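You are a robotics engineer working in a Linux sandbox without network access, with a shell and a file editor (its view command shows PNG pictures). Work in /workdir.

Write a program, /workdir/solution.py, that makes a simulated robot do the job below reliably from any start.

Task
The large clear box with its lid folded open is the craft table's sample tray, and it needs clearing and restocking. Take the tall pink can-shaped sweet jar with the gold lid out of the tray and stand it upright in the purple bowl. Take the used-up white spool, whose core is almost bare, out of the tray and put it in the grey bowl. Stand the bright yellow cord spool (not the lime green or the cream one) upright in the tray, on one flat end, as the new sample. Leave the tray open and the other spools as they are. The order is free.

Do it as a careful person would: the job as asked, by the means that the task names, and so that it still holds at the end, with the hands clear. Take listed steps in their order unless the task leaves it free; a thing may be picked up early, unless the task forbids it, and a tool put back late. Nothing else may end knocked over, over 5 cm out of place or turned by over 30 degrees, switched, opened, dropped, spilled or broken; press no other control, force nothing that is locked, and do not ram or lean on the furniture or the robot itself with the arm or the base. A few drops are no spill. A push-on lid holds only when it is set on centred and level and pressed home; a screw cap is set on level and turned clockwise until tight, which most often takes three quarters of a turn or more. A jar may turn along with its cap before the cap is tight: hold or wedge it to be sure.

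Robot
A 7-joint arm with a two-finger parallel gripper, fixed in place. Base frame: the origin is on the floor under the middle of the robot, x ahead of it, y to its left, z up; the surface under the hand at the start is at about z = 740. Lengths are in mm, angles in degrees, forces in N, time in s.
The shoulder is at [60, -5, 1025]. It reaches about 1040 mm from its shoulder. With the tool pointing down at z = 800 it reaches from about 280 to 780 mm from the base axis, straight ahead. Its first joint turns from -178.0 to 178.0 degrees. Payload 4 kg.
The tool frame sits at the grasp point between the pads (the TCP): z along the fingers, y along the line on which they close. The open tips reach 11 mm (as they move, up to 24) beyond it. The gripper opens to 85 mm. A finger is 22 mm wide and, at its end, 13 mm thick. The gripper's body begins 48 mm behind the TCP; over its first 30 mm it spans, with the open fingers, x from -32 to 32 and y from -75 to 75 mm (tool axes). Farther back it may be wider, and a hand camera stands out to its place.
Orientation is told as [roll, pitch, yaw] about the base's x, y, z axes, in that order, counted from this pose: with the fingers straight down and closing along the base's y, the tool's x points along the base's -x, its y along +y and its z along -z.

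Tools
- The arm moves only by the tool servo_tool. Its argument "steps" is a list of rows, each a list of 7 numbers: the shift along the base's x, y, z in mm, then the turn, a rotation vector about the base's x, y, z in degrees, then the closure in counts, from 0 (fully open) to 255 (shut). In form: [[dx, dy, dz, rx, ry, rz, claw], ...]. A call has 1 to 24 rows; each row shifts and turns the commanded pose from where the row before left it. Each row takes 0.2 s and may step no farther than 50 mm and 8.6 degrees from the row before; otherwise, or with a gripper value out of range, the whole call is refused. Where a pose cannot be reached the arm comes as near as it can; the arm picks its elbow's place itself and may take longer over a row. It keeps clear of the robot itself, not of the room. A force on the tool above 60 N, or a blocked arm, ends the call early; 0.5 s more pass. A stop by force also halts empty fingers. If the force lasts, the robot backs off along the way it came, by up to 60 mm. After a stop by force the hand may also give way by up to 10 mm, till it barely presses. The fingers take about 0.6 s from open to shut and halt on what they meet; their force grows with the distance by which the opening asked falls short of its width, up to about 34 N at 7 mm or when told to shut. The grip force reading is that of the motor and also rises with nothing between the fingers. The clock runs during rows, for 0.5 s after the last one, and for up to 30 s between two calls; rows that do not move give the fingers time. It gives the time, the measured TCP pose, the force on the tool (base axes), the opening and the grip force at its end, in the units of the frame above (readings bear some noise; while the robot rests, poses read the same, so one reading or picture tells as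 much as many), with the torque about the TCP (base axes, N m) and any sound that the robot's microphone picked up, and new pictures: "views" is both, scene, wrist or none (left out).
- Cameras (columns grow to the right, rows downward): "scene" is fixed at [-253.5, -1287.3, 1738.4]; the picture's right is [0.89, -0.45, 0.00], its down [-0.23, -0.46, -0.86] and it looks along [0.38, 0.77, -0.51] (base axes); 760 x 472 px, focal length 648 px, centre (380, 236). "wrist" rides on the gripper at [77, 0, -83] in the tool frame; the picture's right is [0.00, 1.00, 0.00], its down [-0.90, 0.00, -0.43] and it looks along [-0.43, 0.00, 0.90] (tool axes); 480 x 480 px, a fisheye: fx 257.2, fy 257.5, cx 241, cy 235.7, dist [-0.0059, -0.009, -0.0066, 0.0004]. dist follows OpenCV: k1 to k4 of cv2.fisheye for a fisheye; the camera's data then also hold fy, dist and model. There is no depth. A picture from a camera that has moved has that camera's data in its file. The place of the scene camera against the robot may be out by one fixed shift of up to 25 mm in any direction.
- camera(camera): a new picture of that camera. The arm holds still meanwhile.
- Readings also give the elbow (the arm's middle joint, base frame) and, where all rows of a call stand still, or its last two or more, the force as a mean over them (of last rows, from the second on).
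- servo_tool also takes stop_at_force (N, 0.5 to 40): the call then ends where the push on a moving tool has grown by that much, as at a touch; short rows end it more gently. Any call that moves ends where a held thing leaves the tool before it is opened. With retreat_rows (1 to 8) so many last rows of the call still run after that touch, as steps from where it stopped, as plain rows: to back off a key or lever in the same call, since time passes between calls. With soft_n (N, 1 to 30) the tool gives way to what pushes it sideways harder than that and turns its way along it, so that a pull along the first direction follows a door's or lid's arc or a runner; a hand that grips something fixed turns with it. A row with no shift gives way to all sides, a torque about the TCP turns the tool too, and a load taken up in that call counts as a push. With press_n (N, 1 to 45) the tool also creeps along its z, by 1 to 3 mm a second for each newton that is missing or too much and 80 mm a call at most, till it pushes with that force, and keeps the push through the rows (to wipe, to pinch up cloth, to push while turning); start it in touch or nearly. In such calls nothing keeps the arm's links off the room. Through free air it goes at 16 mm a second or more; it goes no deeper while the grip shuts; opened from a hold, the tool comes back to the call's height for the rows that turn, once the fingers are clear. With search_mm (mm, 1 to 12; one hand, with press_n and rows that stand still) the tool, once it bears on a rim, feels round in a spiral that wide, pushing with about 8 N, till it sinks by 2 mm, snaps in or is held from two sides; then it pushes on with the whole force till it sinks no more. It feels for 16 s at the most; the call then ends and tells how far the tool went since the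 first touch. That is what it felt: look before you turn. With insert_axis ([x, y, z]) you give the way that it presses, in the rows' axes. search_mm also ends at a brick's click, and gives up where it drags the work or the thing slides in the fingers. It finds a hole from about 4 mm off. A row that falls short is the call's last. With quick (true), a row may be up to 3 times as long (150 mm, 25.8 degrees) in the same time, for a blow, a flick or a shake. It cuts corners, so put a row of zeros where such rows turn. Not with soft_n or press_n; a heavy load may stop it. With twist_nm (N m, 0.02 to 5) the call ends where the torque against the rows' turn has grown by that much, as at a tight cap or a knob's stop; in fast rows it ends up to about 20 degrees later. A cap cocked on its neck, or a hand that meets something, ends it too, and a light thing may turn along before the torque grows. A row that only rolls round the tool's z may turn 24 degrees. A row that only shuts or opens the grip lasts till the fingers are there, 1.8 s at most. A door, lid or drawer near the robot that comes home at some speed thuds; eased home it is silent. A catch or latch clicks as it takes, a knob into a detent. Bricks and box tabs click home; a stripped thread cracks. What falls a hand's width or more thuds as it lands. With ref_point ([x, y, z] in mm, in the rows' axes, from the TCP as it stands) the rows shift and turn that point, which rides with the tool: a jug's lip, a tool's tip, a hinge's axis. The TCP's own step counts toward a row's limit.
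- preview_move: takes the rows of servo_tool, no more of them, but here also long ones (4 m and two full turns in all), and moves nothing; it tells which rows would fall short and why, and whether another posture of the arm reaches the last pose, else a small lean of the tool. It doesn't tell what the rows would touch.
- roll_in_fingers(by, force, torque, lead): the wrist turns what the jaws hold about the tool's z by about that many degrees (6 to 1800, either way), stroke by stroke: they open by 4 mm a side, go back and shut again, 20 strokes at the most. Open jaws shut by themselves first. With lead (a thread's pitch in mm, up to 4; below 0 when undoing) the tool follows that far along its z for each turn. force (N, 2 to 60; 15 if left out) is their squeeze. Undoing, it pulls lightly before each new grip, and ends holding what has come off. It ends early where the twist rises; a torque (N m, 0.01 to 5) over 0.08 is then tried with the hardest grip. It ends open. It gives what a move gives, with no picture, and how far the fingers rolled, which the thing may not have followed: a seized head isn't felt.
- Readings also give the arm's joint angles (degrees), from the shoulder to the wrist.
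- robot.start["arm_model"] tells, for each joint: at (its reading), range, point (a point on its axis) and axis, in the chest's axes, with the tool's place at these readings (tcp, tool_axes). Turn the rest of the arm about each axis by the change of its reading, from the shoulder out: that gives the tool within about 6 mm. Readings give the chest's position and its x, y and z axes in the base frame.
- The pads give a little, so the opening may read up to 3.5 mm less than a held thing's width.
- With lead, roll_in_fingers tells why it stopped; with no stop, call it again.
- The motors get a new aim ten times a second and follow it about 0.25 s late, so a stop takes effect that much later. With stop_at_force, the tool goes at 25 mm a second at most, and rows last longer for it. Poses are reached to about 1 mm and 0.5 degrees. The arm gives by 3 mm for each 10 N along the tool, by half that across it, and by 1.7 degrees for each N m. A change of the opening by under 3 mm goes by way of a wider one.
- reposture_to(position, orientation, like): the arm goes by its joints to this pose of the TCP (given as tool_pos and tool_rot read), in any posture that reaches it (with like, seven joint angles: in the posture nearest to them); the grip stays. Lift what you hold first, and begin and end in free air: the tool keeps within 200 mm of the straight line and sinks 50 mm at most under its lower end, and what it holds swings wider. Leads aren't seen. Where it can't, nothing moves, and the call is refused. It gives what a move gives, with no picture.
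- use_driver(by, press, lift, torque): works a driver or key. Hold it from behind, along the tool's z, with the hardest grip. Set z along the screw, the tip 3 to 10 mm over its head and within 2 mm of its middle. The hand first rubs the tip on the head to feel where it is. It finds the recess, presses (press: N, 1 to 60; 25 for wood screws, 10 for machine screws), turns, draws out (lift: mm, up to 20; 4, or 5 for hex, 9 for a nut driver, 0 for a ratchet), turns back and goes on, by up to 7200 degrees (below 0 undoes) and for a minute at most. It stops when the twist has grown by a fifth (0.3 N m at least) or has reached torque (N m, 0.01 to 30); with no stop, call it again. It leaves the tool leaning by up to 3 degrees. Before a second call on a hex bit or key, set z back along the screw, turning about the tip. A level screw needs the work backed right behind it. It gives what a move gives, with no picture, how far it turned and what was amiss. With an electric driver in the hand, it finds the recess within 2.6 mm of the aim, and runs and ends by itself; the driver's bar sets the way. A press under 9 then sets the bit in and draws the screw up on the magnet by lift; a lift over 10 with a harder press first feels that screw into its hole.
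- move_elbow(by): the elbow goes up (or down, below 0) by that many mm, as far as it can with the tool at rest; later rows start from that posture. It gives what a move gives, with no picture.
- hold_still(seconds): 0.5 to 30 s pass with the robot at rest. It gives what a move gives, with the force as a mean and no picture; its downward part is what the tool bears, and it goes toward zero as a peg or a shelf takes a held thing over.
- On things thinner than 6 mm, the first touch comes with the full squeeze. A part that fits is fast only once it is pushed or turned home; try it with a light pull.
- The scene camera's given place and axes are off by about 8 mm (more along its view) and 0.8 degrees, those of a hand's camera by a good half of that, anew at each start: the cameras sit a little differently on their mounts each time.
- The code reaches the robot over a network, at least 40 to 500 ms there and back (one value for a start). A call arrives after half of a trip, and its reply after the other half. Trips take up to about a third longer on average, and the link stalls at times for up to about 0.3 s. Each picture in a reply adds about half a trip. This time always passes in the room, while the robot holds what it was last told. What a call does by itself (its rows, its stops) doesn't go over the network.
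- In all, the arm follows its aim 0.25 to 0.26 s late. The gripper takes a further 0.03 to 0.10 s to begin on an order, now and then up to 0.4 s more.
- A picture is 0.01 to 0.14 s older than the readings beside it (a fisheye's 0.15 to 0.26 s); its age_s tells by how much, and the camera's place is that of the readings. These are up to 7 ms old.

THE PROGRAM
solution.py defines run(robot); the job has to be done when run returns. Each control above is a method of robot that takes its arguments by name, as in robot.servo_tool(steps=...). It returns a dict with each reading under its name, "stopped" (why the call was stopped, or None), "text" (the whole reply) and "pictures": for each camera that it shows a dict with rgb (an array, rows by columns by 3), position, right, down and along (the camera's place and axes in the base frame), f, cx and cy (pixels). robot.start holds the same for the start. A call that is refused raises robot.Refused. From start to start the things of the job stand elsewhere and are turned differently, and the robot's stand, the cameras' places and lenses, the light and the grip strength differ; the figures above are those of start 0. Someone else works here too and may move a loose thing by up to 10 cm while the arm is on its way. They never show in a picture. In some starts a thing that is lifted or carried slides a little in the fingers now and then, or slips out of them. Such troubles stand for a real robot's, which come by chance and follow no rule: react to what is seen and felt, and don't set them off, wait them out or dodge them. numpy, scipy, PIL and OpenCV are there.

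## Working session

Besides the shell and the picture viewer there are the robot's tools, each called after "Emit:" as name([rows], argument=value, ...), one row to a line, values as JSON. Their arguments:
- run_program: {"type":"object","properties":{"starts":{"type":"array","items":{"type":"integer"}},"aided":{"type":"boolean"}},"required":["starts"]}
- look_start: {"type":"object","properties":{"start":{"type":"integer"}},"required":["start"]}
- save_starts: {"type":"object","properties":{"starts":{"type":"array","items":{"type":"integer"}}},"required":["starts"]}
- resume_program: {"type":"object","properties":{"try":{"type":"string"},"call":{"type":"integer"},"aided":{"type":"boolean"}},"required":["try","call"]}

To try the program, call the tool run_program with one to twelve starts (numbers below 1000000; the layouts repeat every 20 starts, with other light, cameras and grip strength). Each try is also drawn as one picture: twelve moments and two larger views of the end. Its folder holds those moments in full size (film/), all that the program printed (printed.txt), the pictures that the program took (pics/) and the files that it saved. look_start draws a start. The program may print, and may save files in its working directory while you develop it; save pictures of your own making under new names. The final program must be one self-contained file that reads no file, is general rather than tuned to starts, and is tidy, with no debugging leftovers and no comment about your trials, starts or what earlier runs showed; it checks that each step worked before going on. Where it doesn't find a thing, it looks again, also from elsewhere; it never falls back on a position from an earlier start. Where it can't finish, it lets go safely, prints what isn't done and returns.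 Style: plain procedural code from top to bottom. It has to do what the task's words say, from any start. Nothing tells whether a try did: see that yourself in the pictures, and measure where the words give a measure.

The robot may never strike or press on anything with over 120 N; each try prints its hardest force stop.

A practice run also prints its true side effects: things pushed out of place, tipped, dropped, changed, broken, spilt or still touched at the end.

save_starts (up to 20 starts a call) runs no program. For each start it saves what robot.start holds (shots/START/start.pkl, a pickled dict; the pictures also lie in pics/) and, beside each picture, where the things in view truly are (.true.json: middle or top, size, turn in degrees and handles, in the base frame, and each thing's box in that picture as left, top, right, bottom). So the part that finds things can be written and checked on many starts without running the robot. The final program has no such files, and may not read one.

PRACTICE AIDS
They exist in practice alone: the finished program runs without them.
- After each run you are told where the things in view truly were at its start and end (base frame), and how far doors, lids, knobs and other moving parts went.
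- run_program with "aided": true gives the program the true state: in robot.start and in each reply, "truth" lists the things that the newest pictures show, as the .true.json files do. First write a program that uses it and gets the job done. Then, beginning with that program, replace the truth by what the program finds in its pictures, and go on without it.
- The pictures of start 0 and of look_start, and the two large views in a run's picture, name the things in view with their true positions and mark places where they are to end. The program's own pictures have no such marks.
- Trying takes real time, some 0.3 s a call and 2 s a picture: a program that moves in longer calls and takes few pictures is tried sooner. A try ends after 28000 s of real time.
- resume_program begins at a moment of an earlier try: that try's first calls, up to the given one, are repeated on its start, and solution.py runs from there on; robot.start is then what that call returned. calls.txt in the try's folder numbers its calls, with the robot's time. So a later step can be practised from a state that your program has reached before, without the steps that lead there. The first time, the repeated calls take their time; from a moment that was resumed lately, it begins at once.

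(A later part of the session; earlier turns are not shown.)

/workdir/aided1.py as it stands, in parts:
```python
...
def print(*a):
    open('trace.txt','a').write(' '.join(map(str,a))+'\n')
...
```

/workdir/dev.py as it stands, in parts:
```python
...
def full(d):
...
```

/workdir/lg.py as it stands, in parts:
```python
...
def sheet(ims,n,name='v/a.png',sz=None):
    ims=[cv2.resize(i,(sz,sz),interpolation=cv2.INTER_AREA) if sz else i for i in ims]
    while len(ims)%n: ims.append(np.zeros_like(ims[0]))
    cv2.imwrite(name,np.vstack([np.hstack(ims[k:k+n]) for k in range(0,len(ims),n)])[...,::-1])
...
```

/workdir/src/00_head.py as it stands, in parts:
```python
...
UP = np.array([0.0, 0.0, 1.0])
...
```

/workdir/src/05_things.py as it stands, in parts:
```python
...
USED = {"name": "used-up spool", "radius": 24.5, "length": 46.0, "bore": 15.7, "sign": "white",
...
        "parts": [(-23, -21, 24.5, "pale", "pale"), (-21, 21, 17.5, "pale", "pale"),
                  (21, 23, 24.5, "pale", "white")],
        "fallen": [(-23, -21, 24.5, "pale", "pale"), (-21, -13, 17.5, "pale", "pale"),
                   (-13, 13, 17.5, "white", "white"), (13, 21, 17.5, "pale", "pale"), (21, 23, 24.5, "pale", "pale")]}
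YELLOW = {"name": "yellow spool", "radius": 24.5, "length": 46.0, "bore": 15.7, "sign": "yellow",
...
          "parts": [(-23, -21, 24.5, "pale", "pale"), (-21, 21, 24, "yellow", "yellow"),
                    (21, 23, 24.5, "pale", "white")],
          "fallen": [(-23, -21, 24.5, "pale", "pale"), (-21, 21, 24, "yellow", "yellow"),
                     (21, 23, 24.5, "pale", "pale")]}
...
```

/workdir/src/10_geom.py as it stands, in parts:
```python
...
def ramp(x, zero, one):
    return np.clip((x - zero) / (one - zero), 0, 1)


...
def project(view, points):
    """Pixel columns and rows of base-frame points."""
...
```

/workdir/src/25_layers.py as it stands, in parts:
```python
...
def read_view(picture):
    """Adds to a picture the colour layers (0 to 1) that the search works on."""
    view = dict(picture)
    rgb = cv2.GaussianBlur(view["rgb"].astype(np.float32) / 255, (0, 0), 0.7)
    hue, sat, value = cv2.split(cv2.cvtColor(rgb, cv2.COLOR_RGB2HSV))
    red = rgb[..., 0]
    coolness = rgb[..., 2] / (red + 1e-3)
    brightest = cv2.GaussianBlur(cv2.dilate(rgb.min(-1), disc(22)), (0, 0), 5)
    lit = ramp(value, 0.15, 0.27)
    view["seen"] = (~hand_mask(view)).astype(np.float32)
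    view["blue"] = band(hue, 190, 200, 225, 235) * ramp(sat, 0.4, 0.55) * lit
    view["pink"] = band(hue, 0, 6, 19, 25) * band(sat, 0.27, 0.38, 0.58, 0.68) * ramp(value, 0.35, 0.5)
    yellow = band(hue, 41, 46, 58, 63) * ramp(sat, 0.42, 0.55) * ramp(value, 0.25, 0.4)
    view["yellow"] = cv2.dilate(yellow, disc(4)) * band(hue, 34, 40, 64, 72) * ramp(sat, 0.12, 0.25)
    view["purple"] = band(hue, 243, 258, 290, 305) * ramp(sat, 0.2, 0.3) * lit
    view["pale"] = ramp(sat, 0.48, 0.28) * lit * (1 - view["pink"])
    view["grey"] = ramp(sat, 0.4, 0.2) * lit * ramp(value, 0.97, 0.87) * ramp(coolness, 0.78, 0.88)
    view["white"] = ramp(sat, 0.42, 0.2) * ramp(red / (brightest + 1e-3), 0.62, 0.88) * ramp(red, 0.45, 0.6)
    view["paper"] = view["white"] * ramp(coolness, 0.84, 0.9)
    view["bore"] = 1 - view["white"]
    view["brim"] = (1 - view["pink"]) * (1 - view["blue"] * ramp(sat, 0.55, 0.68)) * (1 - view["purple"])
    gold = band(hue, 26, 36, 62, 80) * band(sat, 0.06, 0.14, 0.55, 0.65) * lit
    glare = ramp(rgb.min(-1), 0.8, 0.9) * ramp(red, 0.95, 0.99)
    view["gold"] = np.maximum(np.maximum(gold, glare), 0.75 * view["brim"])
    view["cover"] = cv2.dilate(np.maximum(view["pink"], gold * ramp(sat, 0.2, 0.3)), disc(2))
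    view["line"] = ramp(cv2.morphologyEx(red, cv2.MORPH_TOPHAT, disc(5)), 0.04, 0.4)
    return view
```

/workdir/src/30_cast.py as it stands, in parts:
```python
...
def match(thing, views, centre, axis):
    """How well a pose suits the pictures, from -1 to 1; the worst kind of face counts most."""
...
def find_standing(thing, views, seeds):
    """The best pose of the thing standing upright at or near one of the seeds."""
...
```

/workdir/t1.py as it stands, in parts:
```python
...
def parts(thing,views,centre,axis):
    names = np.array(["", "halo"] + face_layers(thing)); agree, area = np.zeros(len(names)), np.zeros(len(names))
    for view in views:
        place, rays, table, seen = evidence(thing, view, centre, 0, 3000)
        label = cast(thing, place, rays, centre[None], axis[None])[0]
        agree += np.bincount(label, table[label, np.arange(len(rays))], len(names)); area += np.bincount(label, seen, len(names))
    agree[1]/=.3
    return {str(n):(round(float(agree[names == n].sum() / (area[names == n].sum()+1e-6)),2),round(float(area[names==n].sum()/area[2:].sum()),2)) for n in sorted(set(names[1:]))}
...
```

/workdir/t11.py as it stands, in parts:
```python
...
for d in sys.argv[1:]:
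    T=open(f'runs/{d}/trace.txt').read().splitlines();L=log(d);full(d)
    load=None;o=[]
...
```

```bash
cd /workdir && cat > t12.py <<'P'
from t1 import *
ims=[]
for d,tags in (('018_start22',(4,38)),('018_start27',(4,)),('018_start20',(4,))):
    full(d);L=log(d)
    for tag in tags:
        V=[read_view(get(L,str(t))['pics']['wrist']) for t in ((2,3,4,5) if tag==4 else (tag-1,tag))]
        c=np.array([882,165,810.]);p=find_standing(YELLOW,V,[c]);print(d,tag,p,parts(YELLOW,V,p['centre'],UP))
        v=V[2] if tag==4 else V[1]
        cc,r=project(v,c[None]);cc,r=int(cc[0]),int(r[0]);h=40 if tag==4 else 60
        for im in (v['rgb'],(np.dstack([v['yellow'],v['white'],v['pale']*.5])*255).astype(np.uint8)): ims.append(cv2.resize(im[r-h:r+h,cc-h:cc+h],(300,300),interpolation=0))
sheet(ims,4)
P
python3 t12.py
```

```text
018_start22 4 {'centre': array([879.75, 165.57, 812.94]), 'axis': array([0., 0., 1.]), 'match': np.float64(0.30454506023074446)} {'bore': (0.06, 0.16), 'halo': (0.43, 0.52), 'pale': (0.34, 0.07), 'white': (0.95, 0.23), 'yellow': (0.98, 0.55)}
018_start22 38 {'centre': array([880.12, 164.26, 812.04]), 'axis': array([0., 0., 1.]), 'match': np.float64(0.5977305126282487)} {'bore': (0.42, 0.24), 'halo': (0.71, 0.51), 'pale': (0.71, 0.05), 'white': (0.97, 0.35), 'yellow': (0.97, 0.35)}
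018_start27 4 {'centre': array([882.32, 163.61, 811.94]), 'axis': array([0., 0., 1.]), 'match': np.float64(0.4150384882430682)} {'bore': (0.67, 0.16), 'halo': (0.4, 0.5), 'pale': (0.21, 0.06), 'white': (0.84, 0.23), 'yellow': (0.99, 0.55)}
018_start20 4 {'centre': array([881.99, 166.08, 811.18]), 'axis': array([0., 0., 1.]), 'match': np.float64(0.7014115420552356)} {'bore': (0.67, 0.16), 'halo': (0.7, 0.47), 'pale': (0.63, 0.06), 'white': (0.87, 0.22), 'yellow': (0.98, 0.55)}
```

View /workdir/v/a.png

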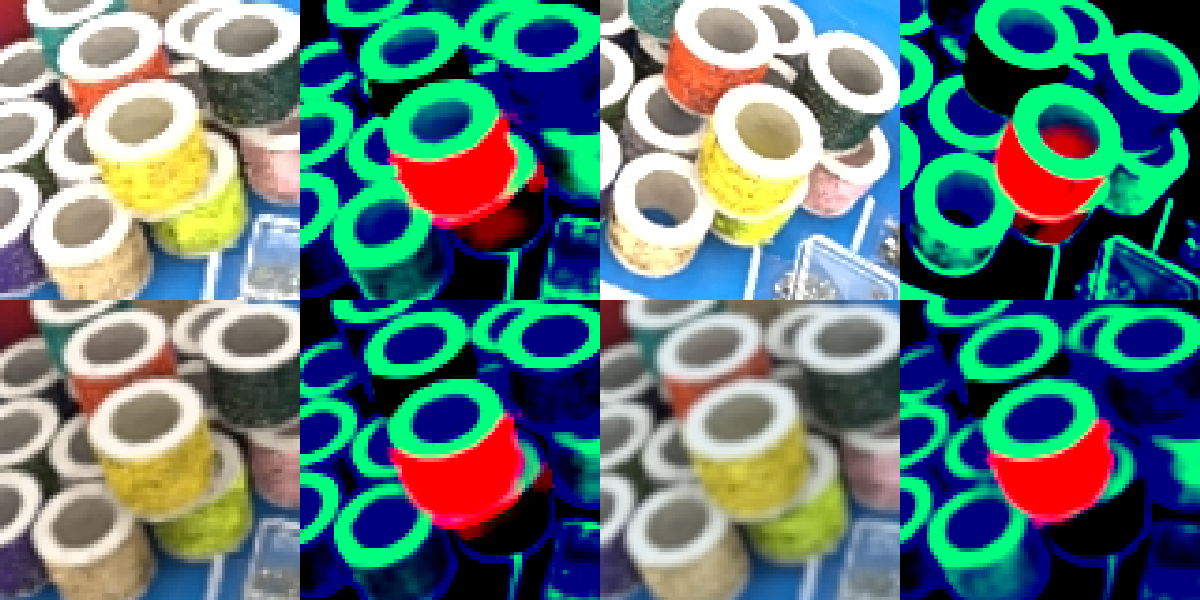

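```bash
cd /workdir && cat > t13.py <<'P'
from t1 import *
import re,os,sys
src=open('src/25_layers.py').read()
old='ramp(red / (brightest + 1e-3), 0.62, 0.88)'
var={'old':src,'new':src.replace(old,'ramp(red / (brightest + 1e-3) - 0.13 * ramp(brightest, 0.85, 0.97), 0.62, 0.88)')}
R={}
for k,s in var.items():
    g=dict(globals());exec(s,g);R[k]=g['read_view']
for d in sorted(x for x in os.listdir('runs') if re.match('01[678]',x))[int(sys.argv[1])::2]:
    T=open(f'runs/{d}/trace.txt').read().splitlines();L=log(d);full(d);seen=set();out=[]
    for l in T:
        m=re.match(r'#(\d+)P',l)
        if m: n=int(m[1])
        m=re.match(r'\s+find (yellow|used-up) -> \{\[(.*?)\] UP',l)
        if m:
            c=np.array(eval(m[2]),float);key=(m[1],n==5,abs(c[0]-320)<20 and abs(c[1]-40)<100)
            if key in seen or n==7: continue
            seen.add(key);th=YELLOW if m[1]=='yellow' else USED
            P=[get(L,str(t))['pics']['wrist'] for t in ((2,3,4,5) if n==5 else (n-1,n))]
            out.append(m[1][0]+('S' if n==5 else 'c')+'>'.join('%d'%(100*find_standing(th,[R[k](p) for p in P],[c])['match']) for k in R))
            if key==('yellow',False,False):
                v=read_view(P[1]);cc,r=project(v,c[None]);b=np.percentile(v['rgb'][int(r[0])-30:int(r[0])+30,int(cc[0])-30:int(cc[0])+30].min(-1),97)
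    print(d[4:],int(b),' '.join(out),flush=True)
P
(python3 t13.py 0 > v/o0.txt & python3 t13.py 1 > v/o1.txt; wait); cat v/o0.txt v/o1.txt | sort -k2 -n
```

```text
start27 219 uS70>52 uc92>77 uc88>82 yc81>81 yc87>79
start20 225 uS64>48 yS70>68 uc90>68 uc90>83 yc88>79 yc80>72
start11 235 uS68>50 yS59>51 uc85>70 uc91>76 yc85>80 yc85>69
start2 235 uS63>57 yS60>58 uc87>76 uc88>72 yc87>74 yc83>65
start21 237 uS61>49 yS46>43 uc92>85 uc92>84 yc80>81 yc90>85
start3 237 uS78>53 yS50>50 uc90>71 uc90>80 yc82>80 yc86>73
start28 240 uS62>52 yS66>58 uc88>68 uc75>49 yc87>72 yc82>66
start11 241 uS69>53 yS57>53 uc90>77 uc90>73 yc86>73 yc85>64
start23 242 uS72>57 uc91>82 uc92>87 yc81>80 yc89>87
start25 244 uS64>54 yS42>41 uc90>80 uc91>87 yc80>78 yc89>75
start31 248 uc90>76 uc90>77 yc80>79 yc88>77
start33 249 uS57>29 yS65>51 uc88>66 uc91>71 yc88>74 yc80>62
start39 249 uS57>29 yS53>50 uc89>77 uc89>82 yc84>72 yc87>67
start19 250 uS59>47 yS69>56 uc36>38 uc85>66 yc90>72 yc80>63
start19 250 uS59>48 yS68>56 uc89>64 yc89>74 yc80>66
start24 251 uS73>47 yS54>50 uc91>73 uc92>78 yc83>79 yc87>77
start30 251 uS75>41 yS60>57 uc44>43 uc92>74 yc86>72 yc85>69
start29 252 uS67>49 yS58>60 uc91>72 uc92>77 yc83>76 yc85>68
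start10 255 uS79>56 uc92>76 uc91>73 yc77>79 yc89>74
start12 255 uS69>39 yS48>47 uc91>72 uc90>75 yc79>78 yc89>73
start14 255 uS62>33 yS59>58 uc90>74 uc90>73 yc85>73 yc85>71
start15 255 uS65>43 yS44>40 uc89>78 uc91>80 yc84>80 yc89>73
start16 255 uS73>43 yS54>51 uc91>69 uc91>74 yc85>72 yc87>66
start17 255 uS60>39 uc89>78 uc90>71 yc84>71 yc87>69
start18 255 uS66>41 yS46>42 uc92>78 uc88>77 yc82>80 yc90>74
start22 255 uS69>59 yS30>44 uc89>80 uc80>82 yc59>76 yc89>80
start26 255 uS60>48 yS45>49 uc93>77 uc84>80 yc73>83 yc84>81
start9 255 uS56>44 uc88>70 uc88>80 yc85>74 yc85>74
```

```bash
cd /workdir && ls && cat build.sh && wc -l src/*.py solution.py && cat src/25_layers.py && cat t13.py
```

```text
aided1.py
build.sh
common.py
debug_tail.py
dev.py
ed.py
h1.py
h_lie.py
lg.py
lib0.py
pics
reg.py
runs
shots
sm.py
solution.py
src
start0
t1.py
t10.py
t11.py
t12.py
t13.py
t2.py
t3.py
t4.py
t5.py
t6.py
t7.py
t8.py
t9.py
t_cal.py
t_col.py
t_fit.py
t_map.py
t_pap.py
t_tray.py
tr.py
tt.sh
v
#!/bin/bash
# build.sh [final | extra files...]
cd /workdir
python3 - "$@" <<'P'
import sys,glob
parts=[open(f).read().strip('\n') for f in sorted(glob.glob('src/*.py'))]
s=parts[0]+'\n\n'+'\n\n\n'.join(parts[1:])+'\n'
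if sys.argv[1:]!=['final']:
    s+=open('debug_tail.py').read()+''.join(open(f).read() for f in sys.argv[1:])
open('solution.py','w').write(s)
compile(s,'solution.py','exec')
P
    26 src/00_head.py
    32 src/05_things.py
   109 src/10_geom.py
    76 src/20_calib.py
    31 src/25_layers.py
   280 src/30_cast.py
    56 src/35_tray.py
   116 src/40_map.py
   212 src/50_plan.py
   100 src/60_move.py
   318 src/70_job.py
  1372 solution.py
  2728 total
def band(x, a, b, c, d):
    return np.minimum(ramp(x, a, b), ramp(x, d, c))


def read_view(picture):
    """Adds to a picture the colour layers (0 to 1) that the search works on."""
    view = dict(picture)
    rgb = cv2.GaussianBlur(view["rgb"].astype(np.float32) / 255, (0, 0), 0.7)
    hue, sat, value = cv2.split(cv2.cvtColor(rgb, cv2.COLOR_RGB2HSV))
    red = rgb[..., 0]
    coolness = rgb[..., 2] / (red + 1e-3)
    brightest = cv2.GaussianBlur(cv2.dilate(rgb.min(-1), disc(22)), (0, 0), 5)
    lit = ramp(value, 0.15, 0.27)
    view["seen"] = (~hand_mask(view)).astype(np.float32)
    view["blue"] = band(hue, 190, 200, 225, 235) * ramp(sat, 0.4, 0.55) * lit
    view["pink"] = band(hue, 0, 6, 19, 25) * band(sat, 0.27, 0.38, 0.58, 0.68) * ramp(value, 0.35, 0.5)
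    yellow = band(hue, 41, 46, 58, 63) * ramp(sat, 0.42, 0.55) * ramp(value, 0.25, 0.4)
    view["yellow"] = cv2.dilate(yellow, disc(4)) * band(hue, 34, 40, 64, 72) * ramp(sat, 0.12, 0.25)
    view["purple"] = band(hue, 243, 258, 290, 305) * ramp(sat, 0.2, 0.3) * lit
    view["pale"] = ramp(sat, 0.48, 0.28) * lit * (1 - view["pink"])
    view["grey"] = ramp(sat, 0.4, 0.2) * lit * ramp(value, 0.97, 0.87) * ramp(coolness, 0.78, 0.88)
    view["white"] = ramp(sat, 0.42, 0.2) * ramp(red / (brightest + 1e-3), 0.62, 0.88) * ramp(red, 0.45, 0.6)
    view["paper"] = view["white"] * ramp(coolness, 0.84, 0.9)
    view["bore"] = 1 - view["white"]
    view["brim"] = (1 - view["pink"]) * (1 - view["blue"] * ramp(sat, 0.55, 0.68)) * (1 - view["purple"])
    gold = band(hue, 26, 36, 62, 80) * band(sat, 0.06, 0.14, 0.55, 0.65) * lit
    glare = ramp(rgb.min(-1), 0.8, 0.9) * ramp(red, 0.95, 0.99)
    view["gold"] = np.maximum(np.maximum(gold, glare), 0.75 * view["brim"])
    view["cover"] = cv2.dilate(np.maximum(view["pink"], gold * ramp(sat, 0.2, 0.3)), disc(2))
    view["line"] = ramp(cv2.morphologyEx(red, cv2.MORPH_TOPHAT, disc(5)), 0.04, 0.4)
    return view
from t1 import *
import re,os,sys
src=open('src/25_layers.py').read()
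old='ramp(red / (brightest + 1e-3), 0.62, 0.88)'
var={'old':src,'new':src.replace(old,'ramp(red / (brightest + 1e-3) - 0.13 * ramp(brightest, 0.85, 0.97), 0.62, 0.88)')}
R={}
for k,s in var.items():
    g=dict(globals());exec(s,g);R[k]=g['read_view']
for d in sorted(x for x in os.listdir('runs') if re.match('01[678]',x))[int(sys.argv[1])::2]:
    T=open(f'runs/{d}/trace.txt').read().splitlines();L=log(d);full(d);seen=set();out=[]
    for l in T:
        m=re.match(r'#(\d+)P',l)
        if m: n=int(m[1])
        m=re.match(r'\s+find (yellow|used-up) -> \{\[(.*?)\] UP',l)
        if m:
            c=np.array(eval(m[2]),float);key=(m[1],n==5,abs(c[0]-320)<20 and abs(c[1]-40)<100)
            if key in seen or n==7: continue
            seen.add(key);th=YELLOW if m[1]=='yellow' else USED
            P=[get(L,str(t))['pics']['wrist'] for t in ((2,3,4,5) if n==5 else (n-1,n))]
            out.append(m[1][0]+('S' if n==5 else 'c')+'>'.join('%d'%(100*find_standing(th,[R[k](p) for p in P],[c])['match']) for k in R))
            if key==('yellow',False,False):
                v=read_view(P[1]);cc,r=project(v,c[None]);b=np.percentile(v['rgb'][int(r[0])-30:int(r[0])+30,int(cc[0])-30:int(cc[0])+30].min(-1),97)
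    print(d[4:],int(b),' '.join(out),flush=True)
```

```bash
cd /workdir && cat > t14.py <<'E'
from t1 import *
import re,os,sys
src=open('src/25_layers.py').read()
old='view["bore"] = 1 - view["white"]'
var={'old':src,'new':src.replace(old,'view["bore"] = 1 - view["white"] * ramp(red / (brightest + 1e-3) - 0.13 * ramp(brightest, 0.85, 0.97), 0.62, 0.88)'),
'n2':src.replace(old,'view["bore"] = 1 - np.minimum(view["white"], ramp(red / (brightest + 1e-3) - 0.13 * ramp(brightest, 0.85, 0.97), 0.62, 0.88))')}
R={}
for k,s in var.items():
    g=dict(globals());exec(s,g);R[k]=g['read_view']
for d in sorted(x for x in os.listdir('runs') if re.match('01[678]',x))[int(sys.argv[1])::2]:
    T=open(f'runs/{d}/trace.txt').read().splitlines();L=log(d);full(d);seen=set();out=[]
    for l in T:
        m=re.match(r'#(\d+)P',l)
        if m: n=int(m[1])
        m=re.match(r'\s+find (yellow|used-up) -> \{\[(.*?)\] UP',l)
        if m:
            c=np.array(eval(m[2]),float);key=(m[1],n==5,abs(c[0]-320)<20 and abs(c[1]-40)<100)
            if key in seen or n==7: continue
            seen.add(key);th=YELLOW if m[1]=='yellow' else USED
            P=[get(L,str(t))['pics']['wrist'] for t in ((2,3,4,5) if n==5 else (n-1,n))]
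            out.append(m[1][0]+('S' if n==5 else 'c')+'>'.join('%d'%(100*find_standing(th,[R[k](p) for p in P],[c])['match']) for k in R))
    print(d[4:],' '.join(out),flush=True)
E
(python3 t14.py 0 > /tmp/a0 &  python3 t14.py 1 > /tmp/a1; wait); cat /tmp/a0 /tmp/a1
```

```text
start11 uS69>70>70 yS57>60>60 uc90>90>90 uc90>90>90 yc86>87>87 yc85>86>86
start15 uS65>65>65 yS44>45>45 uc89>90>90 uc91>92>92 yc84>85>85 yc89>89>89
start17 uS60>60>60 uc89>89>89 uc90>90>90 yc84>85>85 yc87>88>88
start19 uS59>60>60 yS69>71>71 uc36>41>39 uc85>85>85 yc90>91>91 yc80>81>81
start9 uS56>56>56 uc88>88>88 uc88>88>88 yc85>86>85 yc85>85>85
start11 uS68>68>68 yS59>61>61 uc85>85>85 uc91>91>91 yc85>86>86 yc85>86>86
start19 uS59>60>60 yS68>70>70 uc89>89>89 yc89>90>90 yc80>81>81
start31 uc90>90>90 uc90>91>91 yc80>81>81 yc88>88>88
start20 uS64>65>65 yS70>73>72 uc90>91>91 uc90>91>91 yc88>90>90 yc80>80>80
start22 uS69>72>72 yS30>49>49 uc89>91>91 uc80>81>81 yc59>78>78 yc89>90>90
start24 uS73>74>74 yS54>55>56 uc91>91>91 uc92>92>92 yc83>86>86 yc87>87>87
start26 uS60>63>62 yS45>53>53 uc93>93>93 uc84>86>86 yc73>86>86 yc84>85>85
start28 uS62>63>63 yS66>68>68 uc88>88>88 uc75>75>75 yc87>89>89 yc82>83>83
start30 uS75>76>75 yS60>62>62 uc44>46>46 uc92>92>92 yc86>87>87 yc85>86>86
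start14 uS62>62>62 yS59>62>63 uc90>91>91 uc90>90>90 yc85>87>87 yc85>86>86
start16 uS73>74>74 yS54>57>57 uc91>91>91 uc91>92>92 yc85>87>87 yc87>88>88
start18 uS66>66>66 yS46>47>47 uc92>93>93 uc88>88>88 yc82>85>84 yc90>90>90
start3 uS78>79>79 yS50>52>52 uc90>90>90 uc90>90>90 yc82>84>84 yc86>86>86
start10 uS79>80>80 uc92>92>92 uc91>91>91 yc77>82>82 yc89>90>90
start12 uS69>70>70 yS48>51>51 uc91>91>91 uc90>90>90 yc79>85>85 yc89>90>89
start2 uS63>63>63 yS60>60>60 uc87>88>88 uc88>88>88 yc87>88>87 yc83>84>84
start39 uS57>57>57 yS53>55>54 uc89>89>89 uc89>90>90 yc84>85>85 yc87>88>88
start21 uS61>62>62 yS46>48>47 uc92>92>92 uc92>93>92 yc80>81>82 yc90>90>90
start23 uS72>73>73 uc91>91>91 uc92>93>93 yc81>82>82 yc89>89>90
start25 uS64>64>64 yS42>44>43 uc90>90>90 uc91>91>91 yc80>82>82 yc89>89>89
start27 uS70>71>71 uc92>92>92 uc88>88>88 yc81>82>82 yc87>87>87
start29 uS67>69>69 yS58>65>64 uc91>91>92 uc92>92>92 yc83>87>87 yc85>86>86
start33 uS57>58>58 yS65>68>68 uc88>89>89 uc91>91>91 yc88>88>88 yc80>81>81
```

```bash
cd /workdir && cat src/00_head.py src/05_things.py src/10_geom.py src/20_calib.py
```

```text
"""Clears the sample tray and restocks it.

The hand camera is first calibrated on marks on the table. Each thing is then found by fitting a
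model of its shape to the pictures, gripped where the hand has most room, carried low, set down by
touch and looked at again. A thing that was moved or has slipped is found anew and, if it fell
over, stood up again. Lengths are in mm, angles in degrees.
"""
import itertools

import cv2
import numpy as np
from scipy.ndimage import distance_transform_edt, map_coordinates
from scipy.optimize import least_squares
from scipy.spatial.transform import Rotation

UP = np.array([0.0, 0.0, 1.0])
FINGERS_DOWN = np.diag([-1.0, 1.0, -1.0])
WIDEST = 85.0           # the gripper's full opening
HALO = 6.0              # the band beside a thing that should not show its colour
GOOD_MATCH = 0.5        # the least score at which a thing counts as found
FAIR_MATCH = 0.3        # the same from afar or in the hand's shadow
TRAVEL_GAP = 22.0       # the room kept under the empty hand
MAP_HALF, MAP_STEP = 840.0, 6.0

# What is known of the robot and the table; filled in as the job goes on.
state = {}

# Round things as stacks of cylinders about their middle: (from, to, radius, side, ends).
# "side" and "ends" name the colour layers that these faces show; "sign" is the layer searched for.
# "fallen" stands in for "parts" when the thing lies on its side, where the light falls on it otherwise.
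# "depths" are the distances below the top at which a standing thing may be gripped, the best first;
# "leg" is how far it is carried between two checks and "gap" the room kept under it meanwhile.
JAR = {"name": "sweet jar", "radius": 35.0, "length": 130.0, "bore": 0.0, "sign": "pink",
       "depths": (40, 34, 28), "leg": 60.0, "gap": 15.0, "must_stand": True,
       "parts": [(-65, 44, 35, "pink", "pink"), (44, 52, 32.5, "pink", "pink"), (52, 65, 30, "brim", "gold")]}
USED = {"name": "used-up spool", "radius": 24.5, "length": 46.0, "bore": 15.7, "sign": "white",
        "depths": (9, 4, -3, -8, -12), "leg": 160.0, "gap": 26.0, "must_stand": False,
        "parts": [(-23, -21, 24.5, "pale", "pale"), (-21, 21, 17.5, "pale", "pale"),
                  (21, 23, 24.5, "pale", "white")],
        "fallen": [(-23, -21, 24.5, "pale", "pale"), (-21, -13, 17.5, "pale", "pale"),
                   (-13, 13, 17.5, "white", "white"), (13, 21, 17.5, "pale", "pale"), (21, 23, 24.5, "pale", "pale")]}
YELLOW = {"name": "yellow spool", "radius": 24.5, "length": 46.0, "bore": 15.7, "sign": "yellow",
          "depths": (15, 12, 7, 0, -7, -12), "leg": 160.0, "gap": 26.0, "must_stand": True,
          "parts": [(-23, -21, 24.5, "pale", "pale"), (-21, 21, 24, "yellow", "yellow"),
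                    (21, 23, 24.5, "pale", "white")],
          "fallen": [(-23, -21, 24.5, "pale", "pale"), (-21, 21, 24, "yellow", "yellow"),
                     (21, 23, 24.5, "pale", "pale")]}
PURPLE = {"name": "purple bowl", "radius": 69.0, "length": 51.0, "bore": 0.0, "sign": "purple", "floor": 4.0,
          "parts": [(-25.5, 0, 56, "purple", "purple"), (0, 21, 63, "purple", "purple"),
                    (21, 25.5, 69, "purple", "purple")]}
GREY = {"name": "grey bowl", "radius": 69.0, "length": 61.0, "bore": 0.0, "sign": "grey", "floor": 4.0,
        "parts": [(26, 30.5, 69, "grey", "grey")]}
# The tray in its own axes: x points from its middle to the hinge, beyond which the open lid lies.
TRAY = {"name": "tray", "half": np.array([54.5, 74.0]), "length": 36.0, "floor": 2.0, "lid_rise": 26.0,
        "label_at": 113.0, "label_half": np.array([21.0, 42.0])}
JOBS = ((JAR, PURPLE), (USED, GREY), (YELLOW, TRAY))


# ---------------------------------------------------------------- geometry

def unit(v):
    v = np.asarray(v, float)
    return v / (np.linalg.norm(v, axis=-1, keepdims=True) + 1e-12)


def level_distance(a, b):
    return np.sqrt((a[..., 0] - b[..., 0]) ** 2 + (a[..., 1] - b[..., 1]) ** 2)


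def heading(degrees):
    a = np.radians(degrees)
    return np.array([np.cos(a), np.sin(a), 0.0])


def bearing(v):
    return np.degrees(np.arctan2(v[1], v[0]))


def wrap(degrees):
    return (degrees + 180.0) % 360.0 - 180.0


def angle_between(a, b):
    return np.degrees(np.arccos(np.clip(unit(a) @ unit(b), -1, 1)))


def turn(axis, degrees):
    return Rotation.from_rotvec(unit(axis) * degrees, degrees=True).as_matrix()


def hand_frame(yaw, tilt=0.0):
    """Tool axes as columns. A positive tilt points the fingers toward the camera's side."""
    return turn(UP, yaw) @ turn([0, 1, 0], tilt) @ FINGERS_DOWN


def across(axis):
    """Two unit vectors square to each axis given."""
    helper = np.where(np.abs(axis[..., 2:]) < 0.7, UP, [1.0, 0.0, 0.0])
    u = unit(np.cross(helper, axis))
    return u, np.cross(axis, u)


def ramp(x, zero, one):
    return np.clip((x - zero) / (one - zero), 0, 1)


# ---------------------------------------------------------------- hand camera

def camera_pose(view, mount):
    """Place and axes (as columns) of the camera, corrected by the mount's six small errors."""
    axes = np.column_stack([view["right"], view["down"], view["along"]])
    fix = Rotation.from_rotvec(mount[3:6], degrees=True).as_matrix()
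    return np.asarray(view["position"]) + axes @ mount[:3], axes @ fix


def lens_angle(view, theta):
    k, t = view["dist"], theta * theta
    return theta * (1 + t * (k[0] + t * (k[1] + t * (k[2] + t * k[3]))))


def project(view, points):
    """Pixel columns and rows of base-frame points."""
    place, axes = camera_pose(view, state["mount"])
    p = (np.asarray(points, np.float32) - place.astype(np.float32)) @ axes.astype(np.float32)
    r = np.hypot(p[..., 0], p[..., 1]) + 1e-6
    scale = lens_angle(view, np.minimum(np.arctan2(r, p[..., 2]), 1.4)) / r
    return view["cx"] + view["f"] * scale * p[..., 0], view["cy"] + view["fy"] * scale * p[..., 1]


def pixel_rays(view, cols, rows):
    """Directions of pixels in the camera's own axes."""
    x, y = (cols - view["cx"]) / view["f"], (rows - view["cy"]) / view["fy"]
    seen = np.hypot(x, y) + 1e-9
    theta = seen.copy()
    for _ in range(8):
        theta += seen - lens_angle(view, theta)
    return np.stack([np.sin(theta) * x / seen, np.sin(theta) * y / seen, np.cos(theta)], -1)


def rays_to_level(view, rays, z, mount):
    place, axes = camera_pose(view, mount)
    d = rays @ axes.T
    return place + d * ((z - place[2]) / np.minimum(d[..., 2], -1e-3))[..., None]


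def sample(image, cols, rows):
    shape = cols.shape
    cols, rows = (np.asarray(a, np.float32).reshape(-1, shape[-1]) for a in (cols, rows))
    return cv2.remap(image, cols, rows, cv2.INTER_LINEAR).reshape(shape + image.shape[2:])


def level_grid(middle, half, step, z):
    """Points of a level square; the first index runs along x, the second along y."""
    ticks = np.arange(-half, half + step / 2, step)
    x, y = np.meshgrid(middle[0] + ticks, middle[1] + ticks, indexing="ij")
    return np.stack([x, y, np.full_like(x, z)], -1)


def from_above(view, layer, grid):
    return sample(view[layer], *project(view, grid))


def mosaic(views, layer, grid):
    """A layer seen from above, as the mean of the pictures, and where any of them shows it."""
    seen = [from_above(view, "seen", grid) for view in views]
    total = sum(from_above(view, layer, grid) * s for view, s in zip(views, seen))
    return total / (sum(seen) + 0.05), np.minimum(sum(seen), 1)
def hand_mask(view):
    """True where the picture shows the gripper or lies outside the lens."""
    rgb = cv2.GaussianBlur(view["rgb"], (0, 0), 1.0).astype(np.float32)
    rows, cols = np.indices(rgb.shape[:2])
    dark = (rgb.max(-1) < 85) & (rgb.max(-1) - rgb.min(-1) < 30) & (rows > view["cy"] + 10)
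    dark |= np.hypot(cols - view["cx"], rows - view["cy"]) > 1.04 * view["f"]
    dark = cv2.morphologyEx(dark.astype(np.uint8), cv2.MORPH_OPEN, np.ones((5, 5), np.uint8))
    _, labels = cv2.connectedComponents(dark)
    hand = np.isin(labels, labels[-1][labels[-1] > 0]).astype(np.uint8)
    hand = cv2.morphologyEx(hand, cv2.MORPH_CLOSE, disc(7))
    return cv2.dilate(hand, disc(3)) > 0


def disc(radius):
    return cv2.getStructuringElement(cv2.MORPH_ELLIPSE, (2 * radius + 1, 2 * radius + 1))


def table_matches(views, middle, reach):
    """Pairs of camera rays that show the same mark on the table in two pictures."""
    step, half = 1.25, 14
    grid = level_grid(middle, 450, step, state["table"])
    flat, usable = [], []
    for view in views:
        grey = from_above(view, "rgb", grid).astype(np.float32).mean(-1)
        flat.append(cv2.GaussianBlur(grey, (0, 0), 1.0))
        steep = unit(view["position"] - grid)[..., 2] > 0.62
        usable.append(cv2.erode((steep & (from_above(view, "seen", grid) > 0.99)).astype(np.uint8),
                                disc(half + 4)))
    pairs, edge = [], half + reach + 1
    for i, j in itertools.combinations(range(len(views)), 2):
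        both = np.zeros_like(usable[i])
        both[edge:-edge, edge:-edge] = (usable[i] & usable[j])[edge:-edge, edge:-edge]
        corners = cv2.goodFeaturesToTrack(flat[i], 220, 0.002, 14, mask=both, blockSize=9)
        here, there = [], []
        for c, r in ([] if corners is None else corners[:, 0].astype(int)):
            patch = flat[i][r - half:r + half + 1, c - half:c + half + 1]
            window = flat[j][r - edge:r + edge + 1, c - edge:c + edge + 1]
            fit = cv2.matchTemplate(window, patch, cv2.TM_CCOEFF_NORMED)
            a, b = np.unravel_index(fit.argmax(), fit.shape)
            if fit[a, b] < 0.85 or min(a, b) == 0 or max(a, b) == len(fit) - 1:
                continue
            shift = [a + peak_offset(*fit[a - 1:a + 2, b]), b + peak_offset(*fit[a, b - 1:b + 2])]
            here.append(grid[r, c])
            there.append(grid[r, c] + np.append(np.array(shift) - reach - 1, 0) * step)
        if len(here) >= 5:
            pairs.append([(view, pixel_rays(view, *project(view, np.array(points))))
                          for view, points in ((views[i], here), (views[j], there))])
    return pairs


def peak_offset(before, at, after):
    return 0.5 * (before - after) / min(before - 2 * at + after, -1e-6)


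def calibrate(views, middle):
    """Finds the camera's true seat on the hand and the table's height from marks on the table.
    Returns how many marks agree."""
    table_guess, agree = state["table"], 0
    for reach, scales in ((22, (4.0, 1.5)), (5, (0.6, 0.4))):
        pairs = table_matches(views, middle, reach)
        if not pairs:
            return 0

        def misses(x):
            return np.concatenate([(rays_to_level(*a, x[6], x) - rays_to_level(*b, x[6], x))[:, :2]
                                   for a, b in pairs])

        def residuals(x):
            return np.concatenate([misses(x).ravel(), x[:3] / 15, x[3:6] / 1.5, [(x[6] - table_guess) / 15]])

        x = np.append(state["mount"], state["table"])
        for scale in scales:
            x = least_squares(residuals, x, loss="cauchy", f_scale=scale, diff_step=None).x
        state["mount"], state["table"] = x[:6], x[6]
        agree = int((np.linalg.norm(misses(x), axis=1) < 1.0).sum())
    return agree
```

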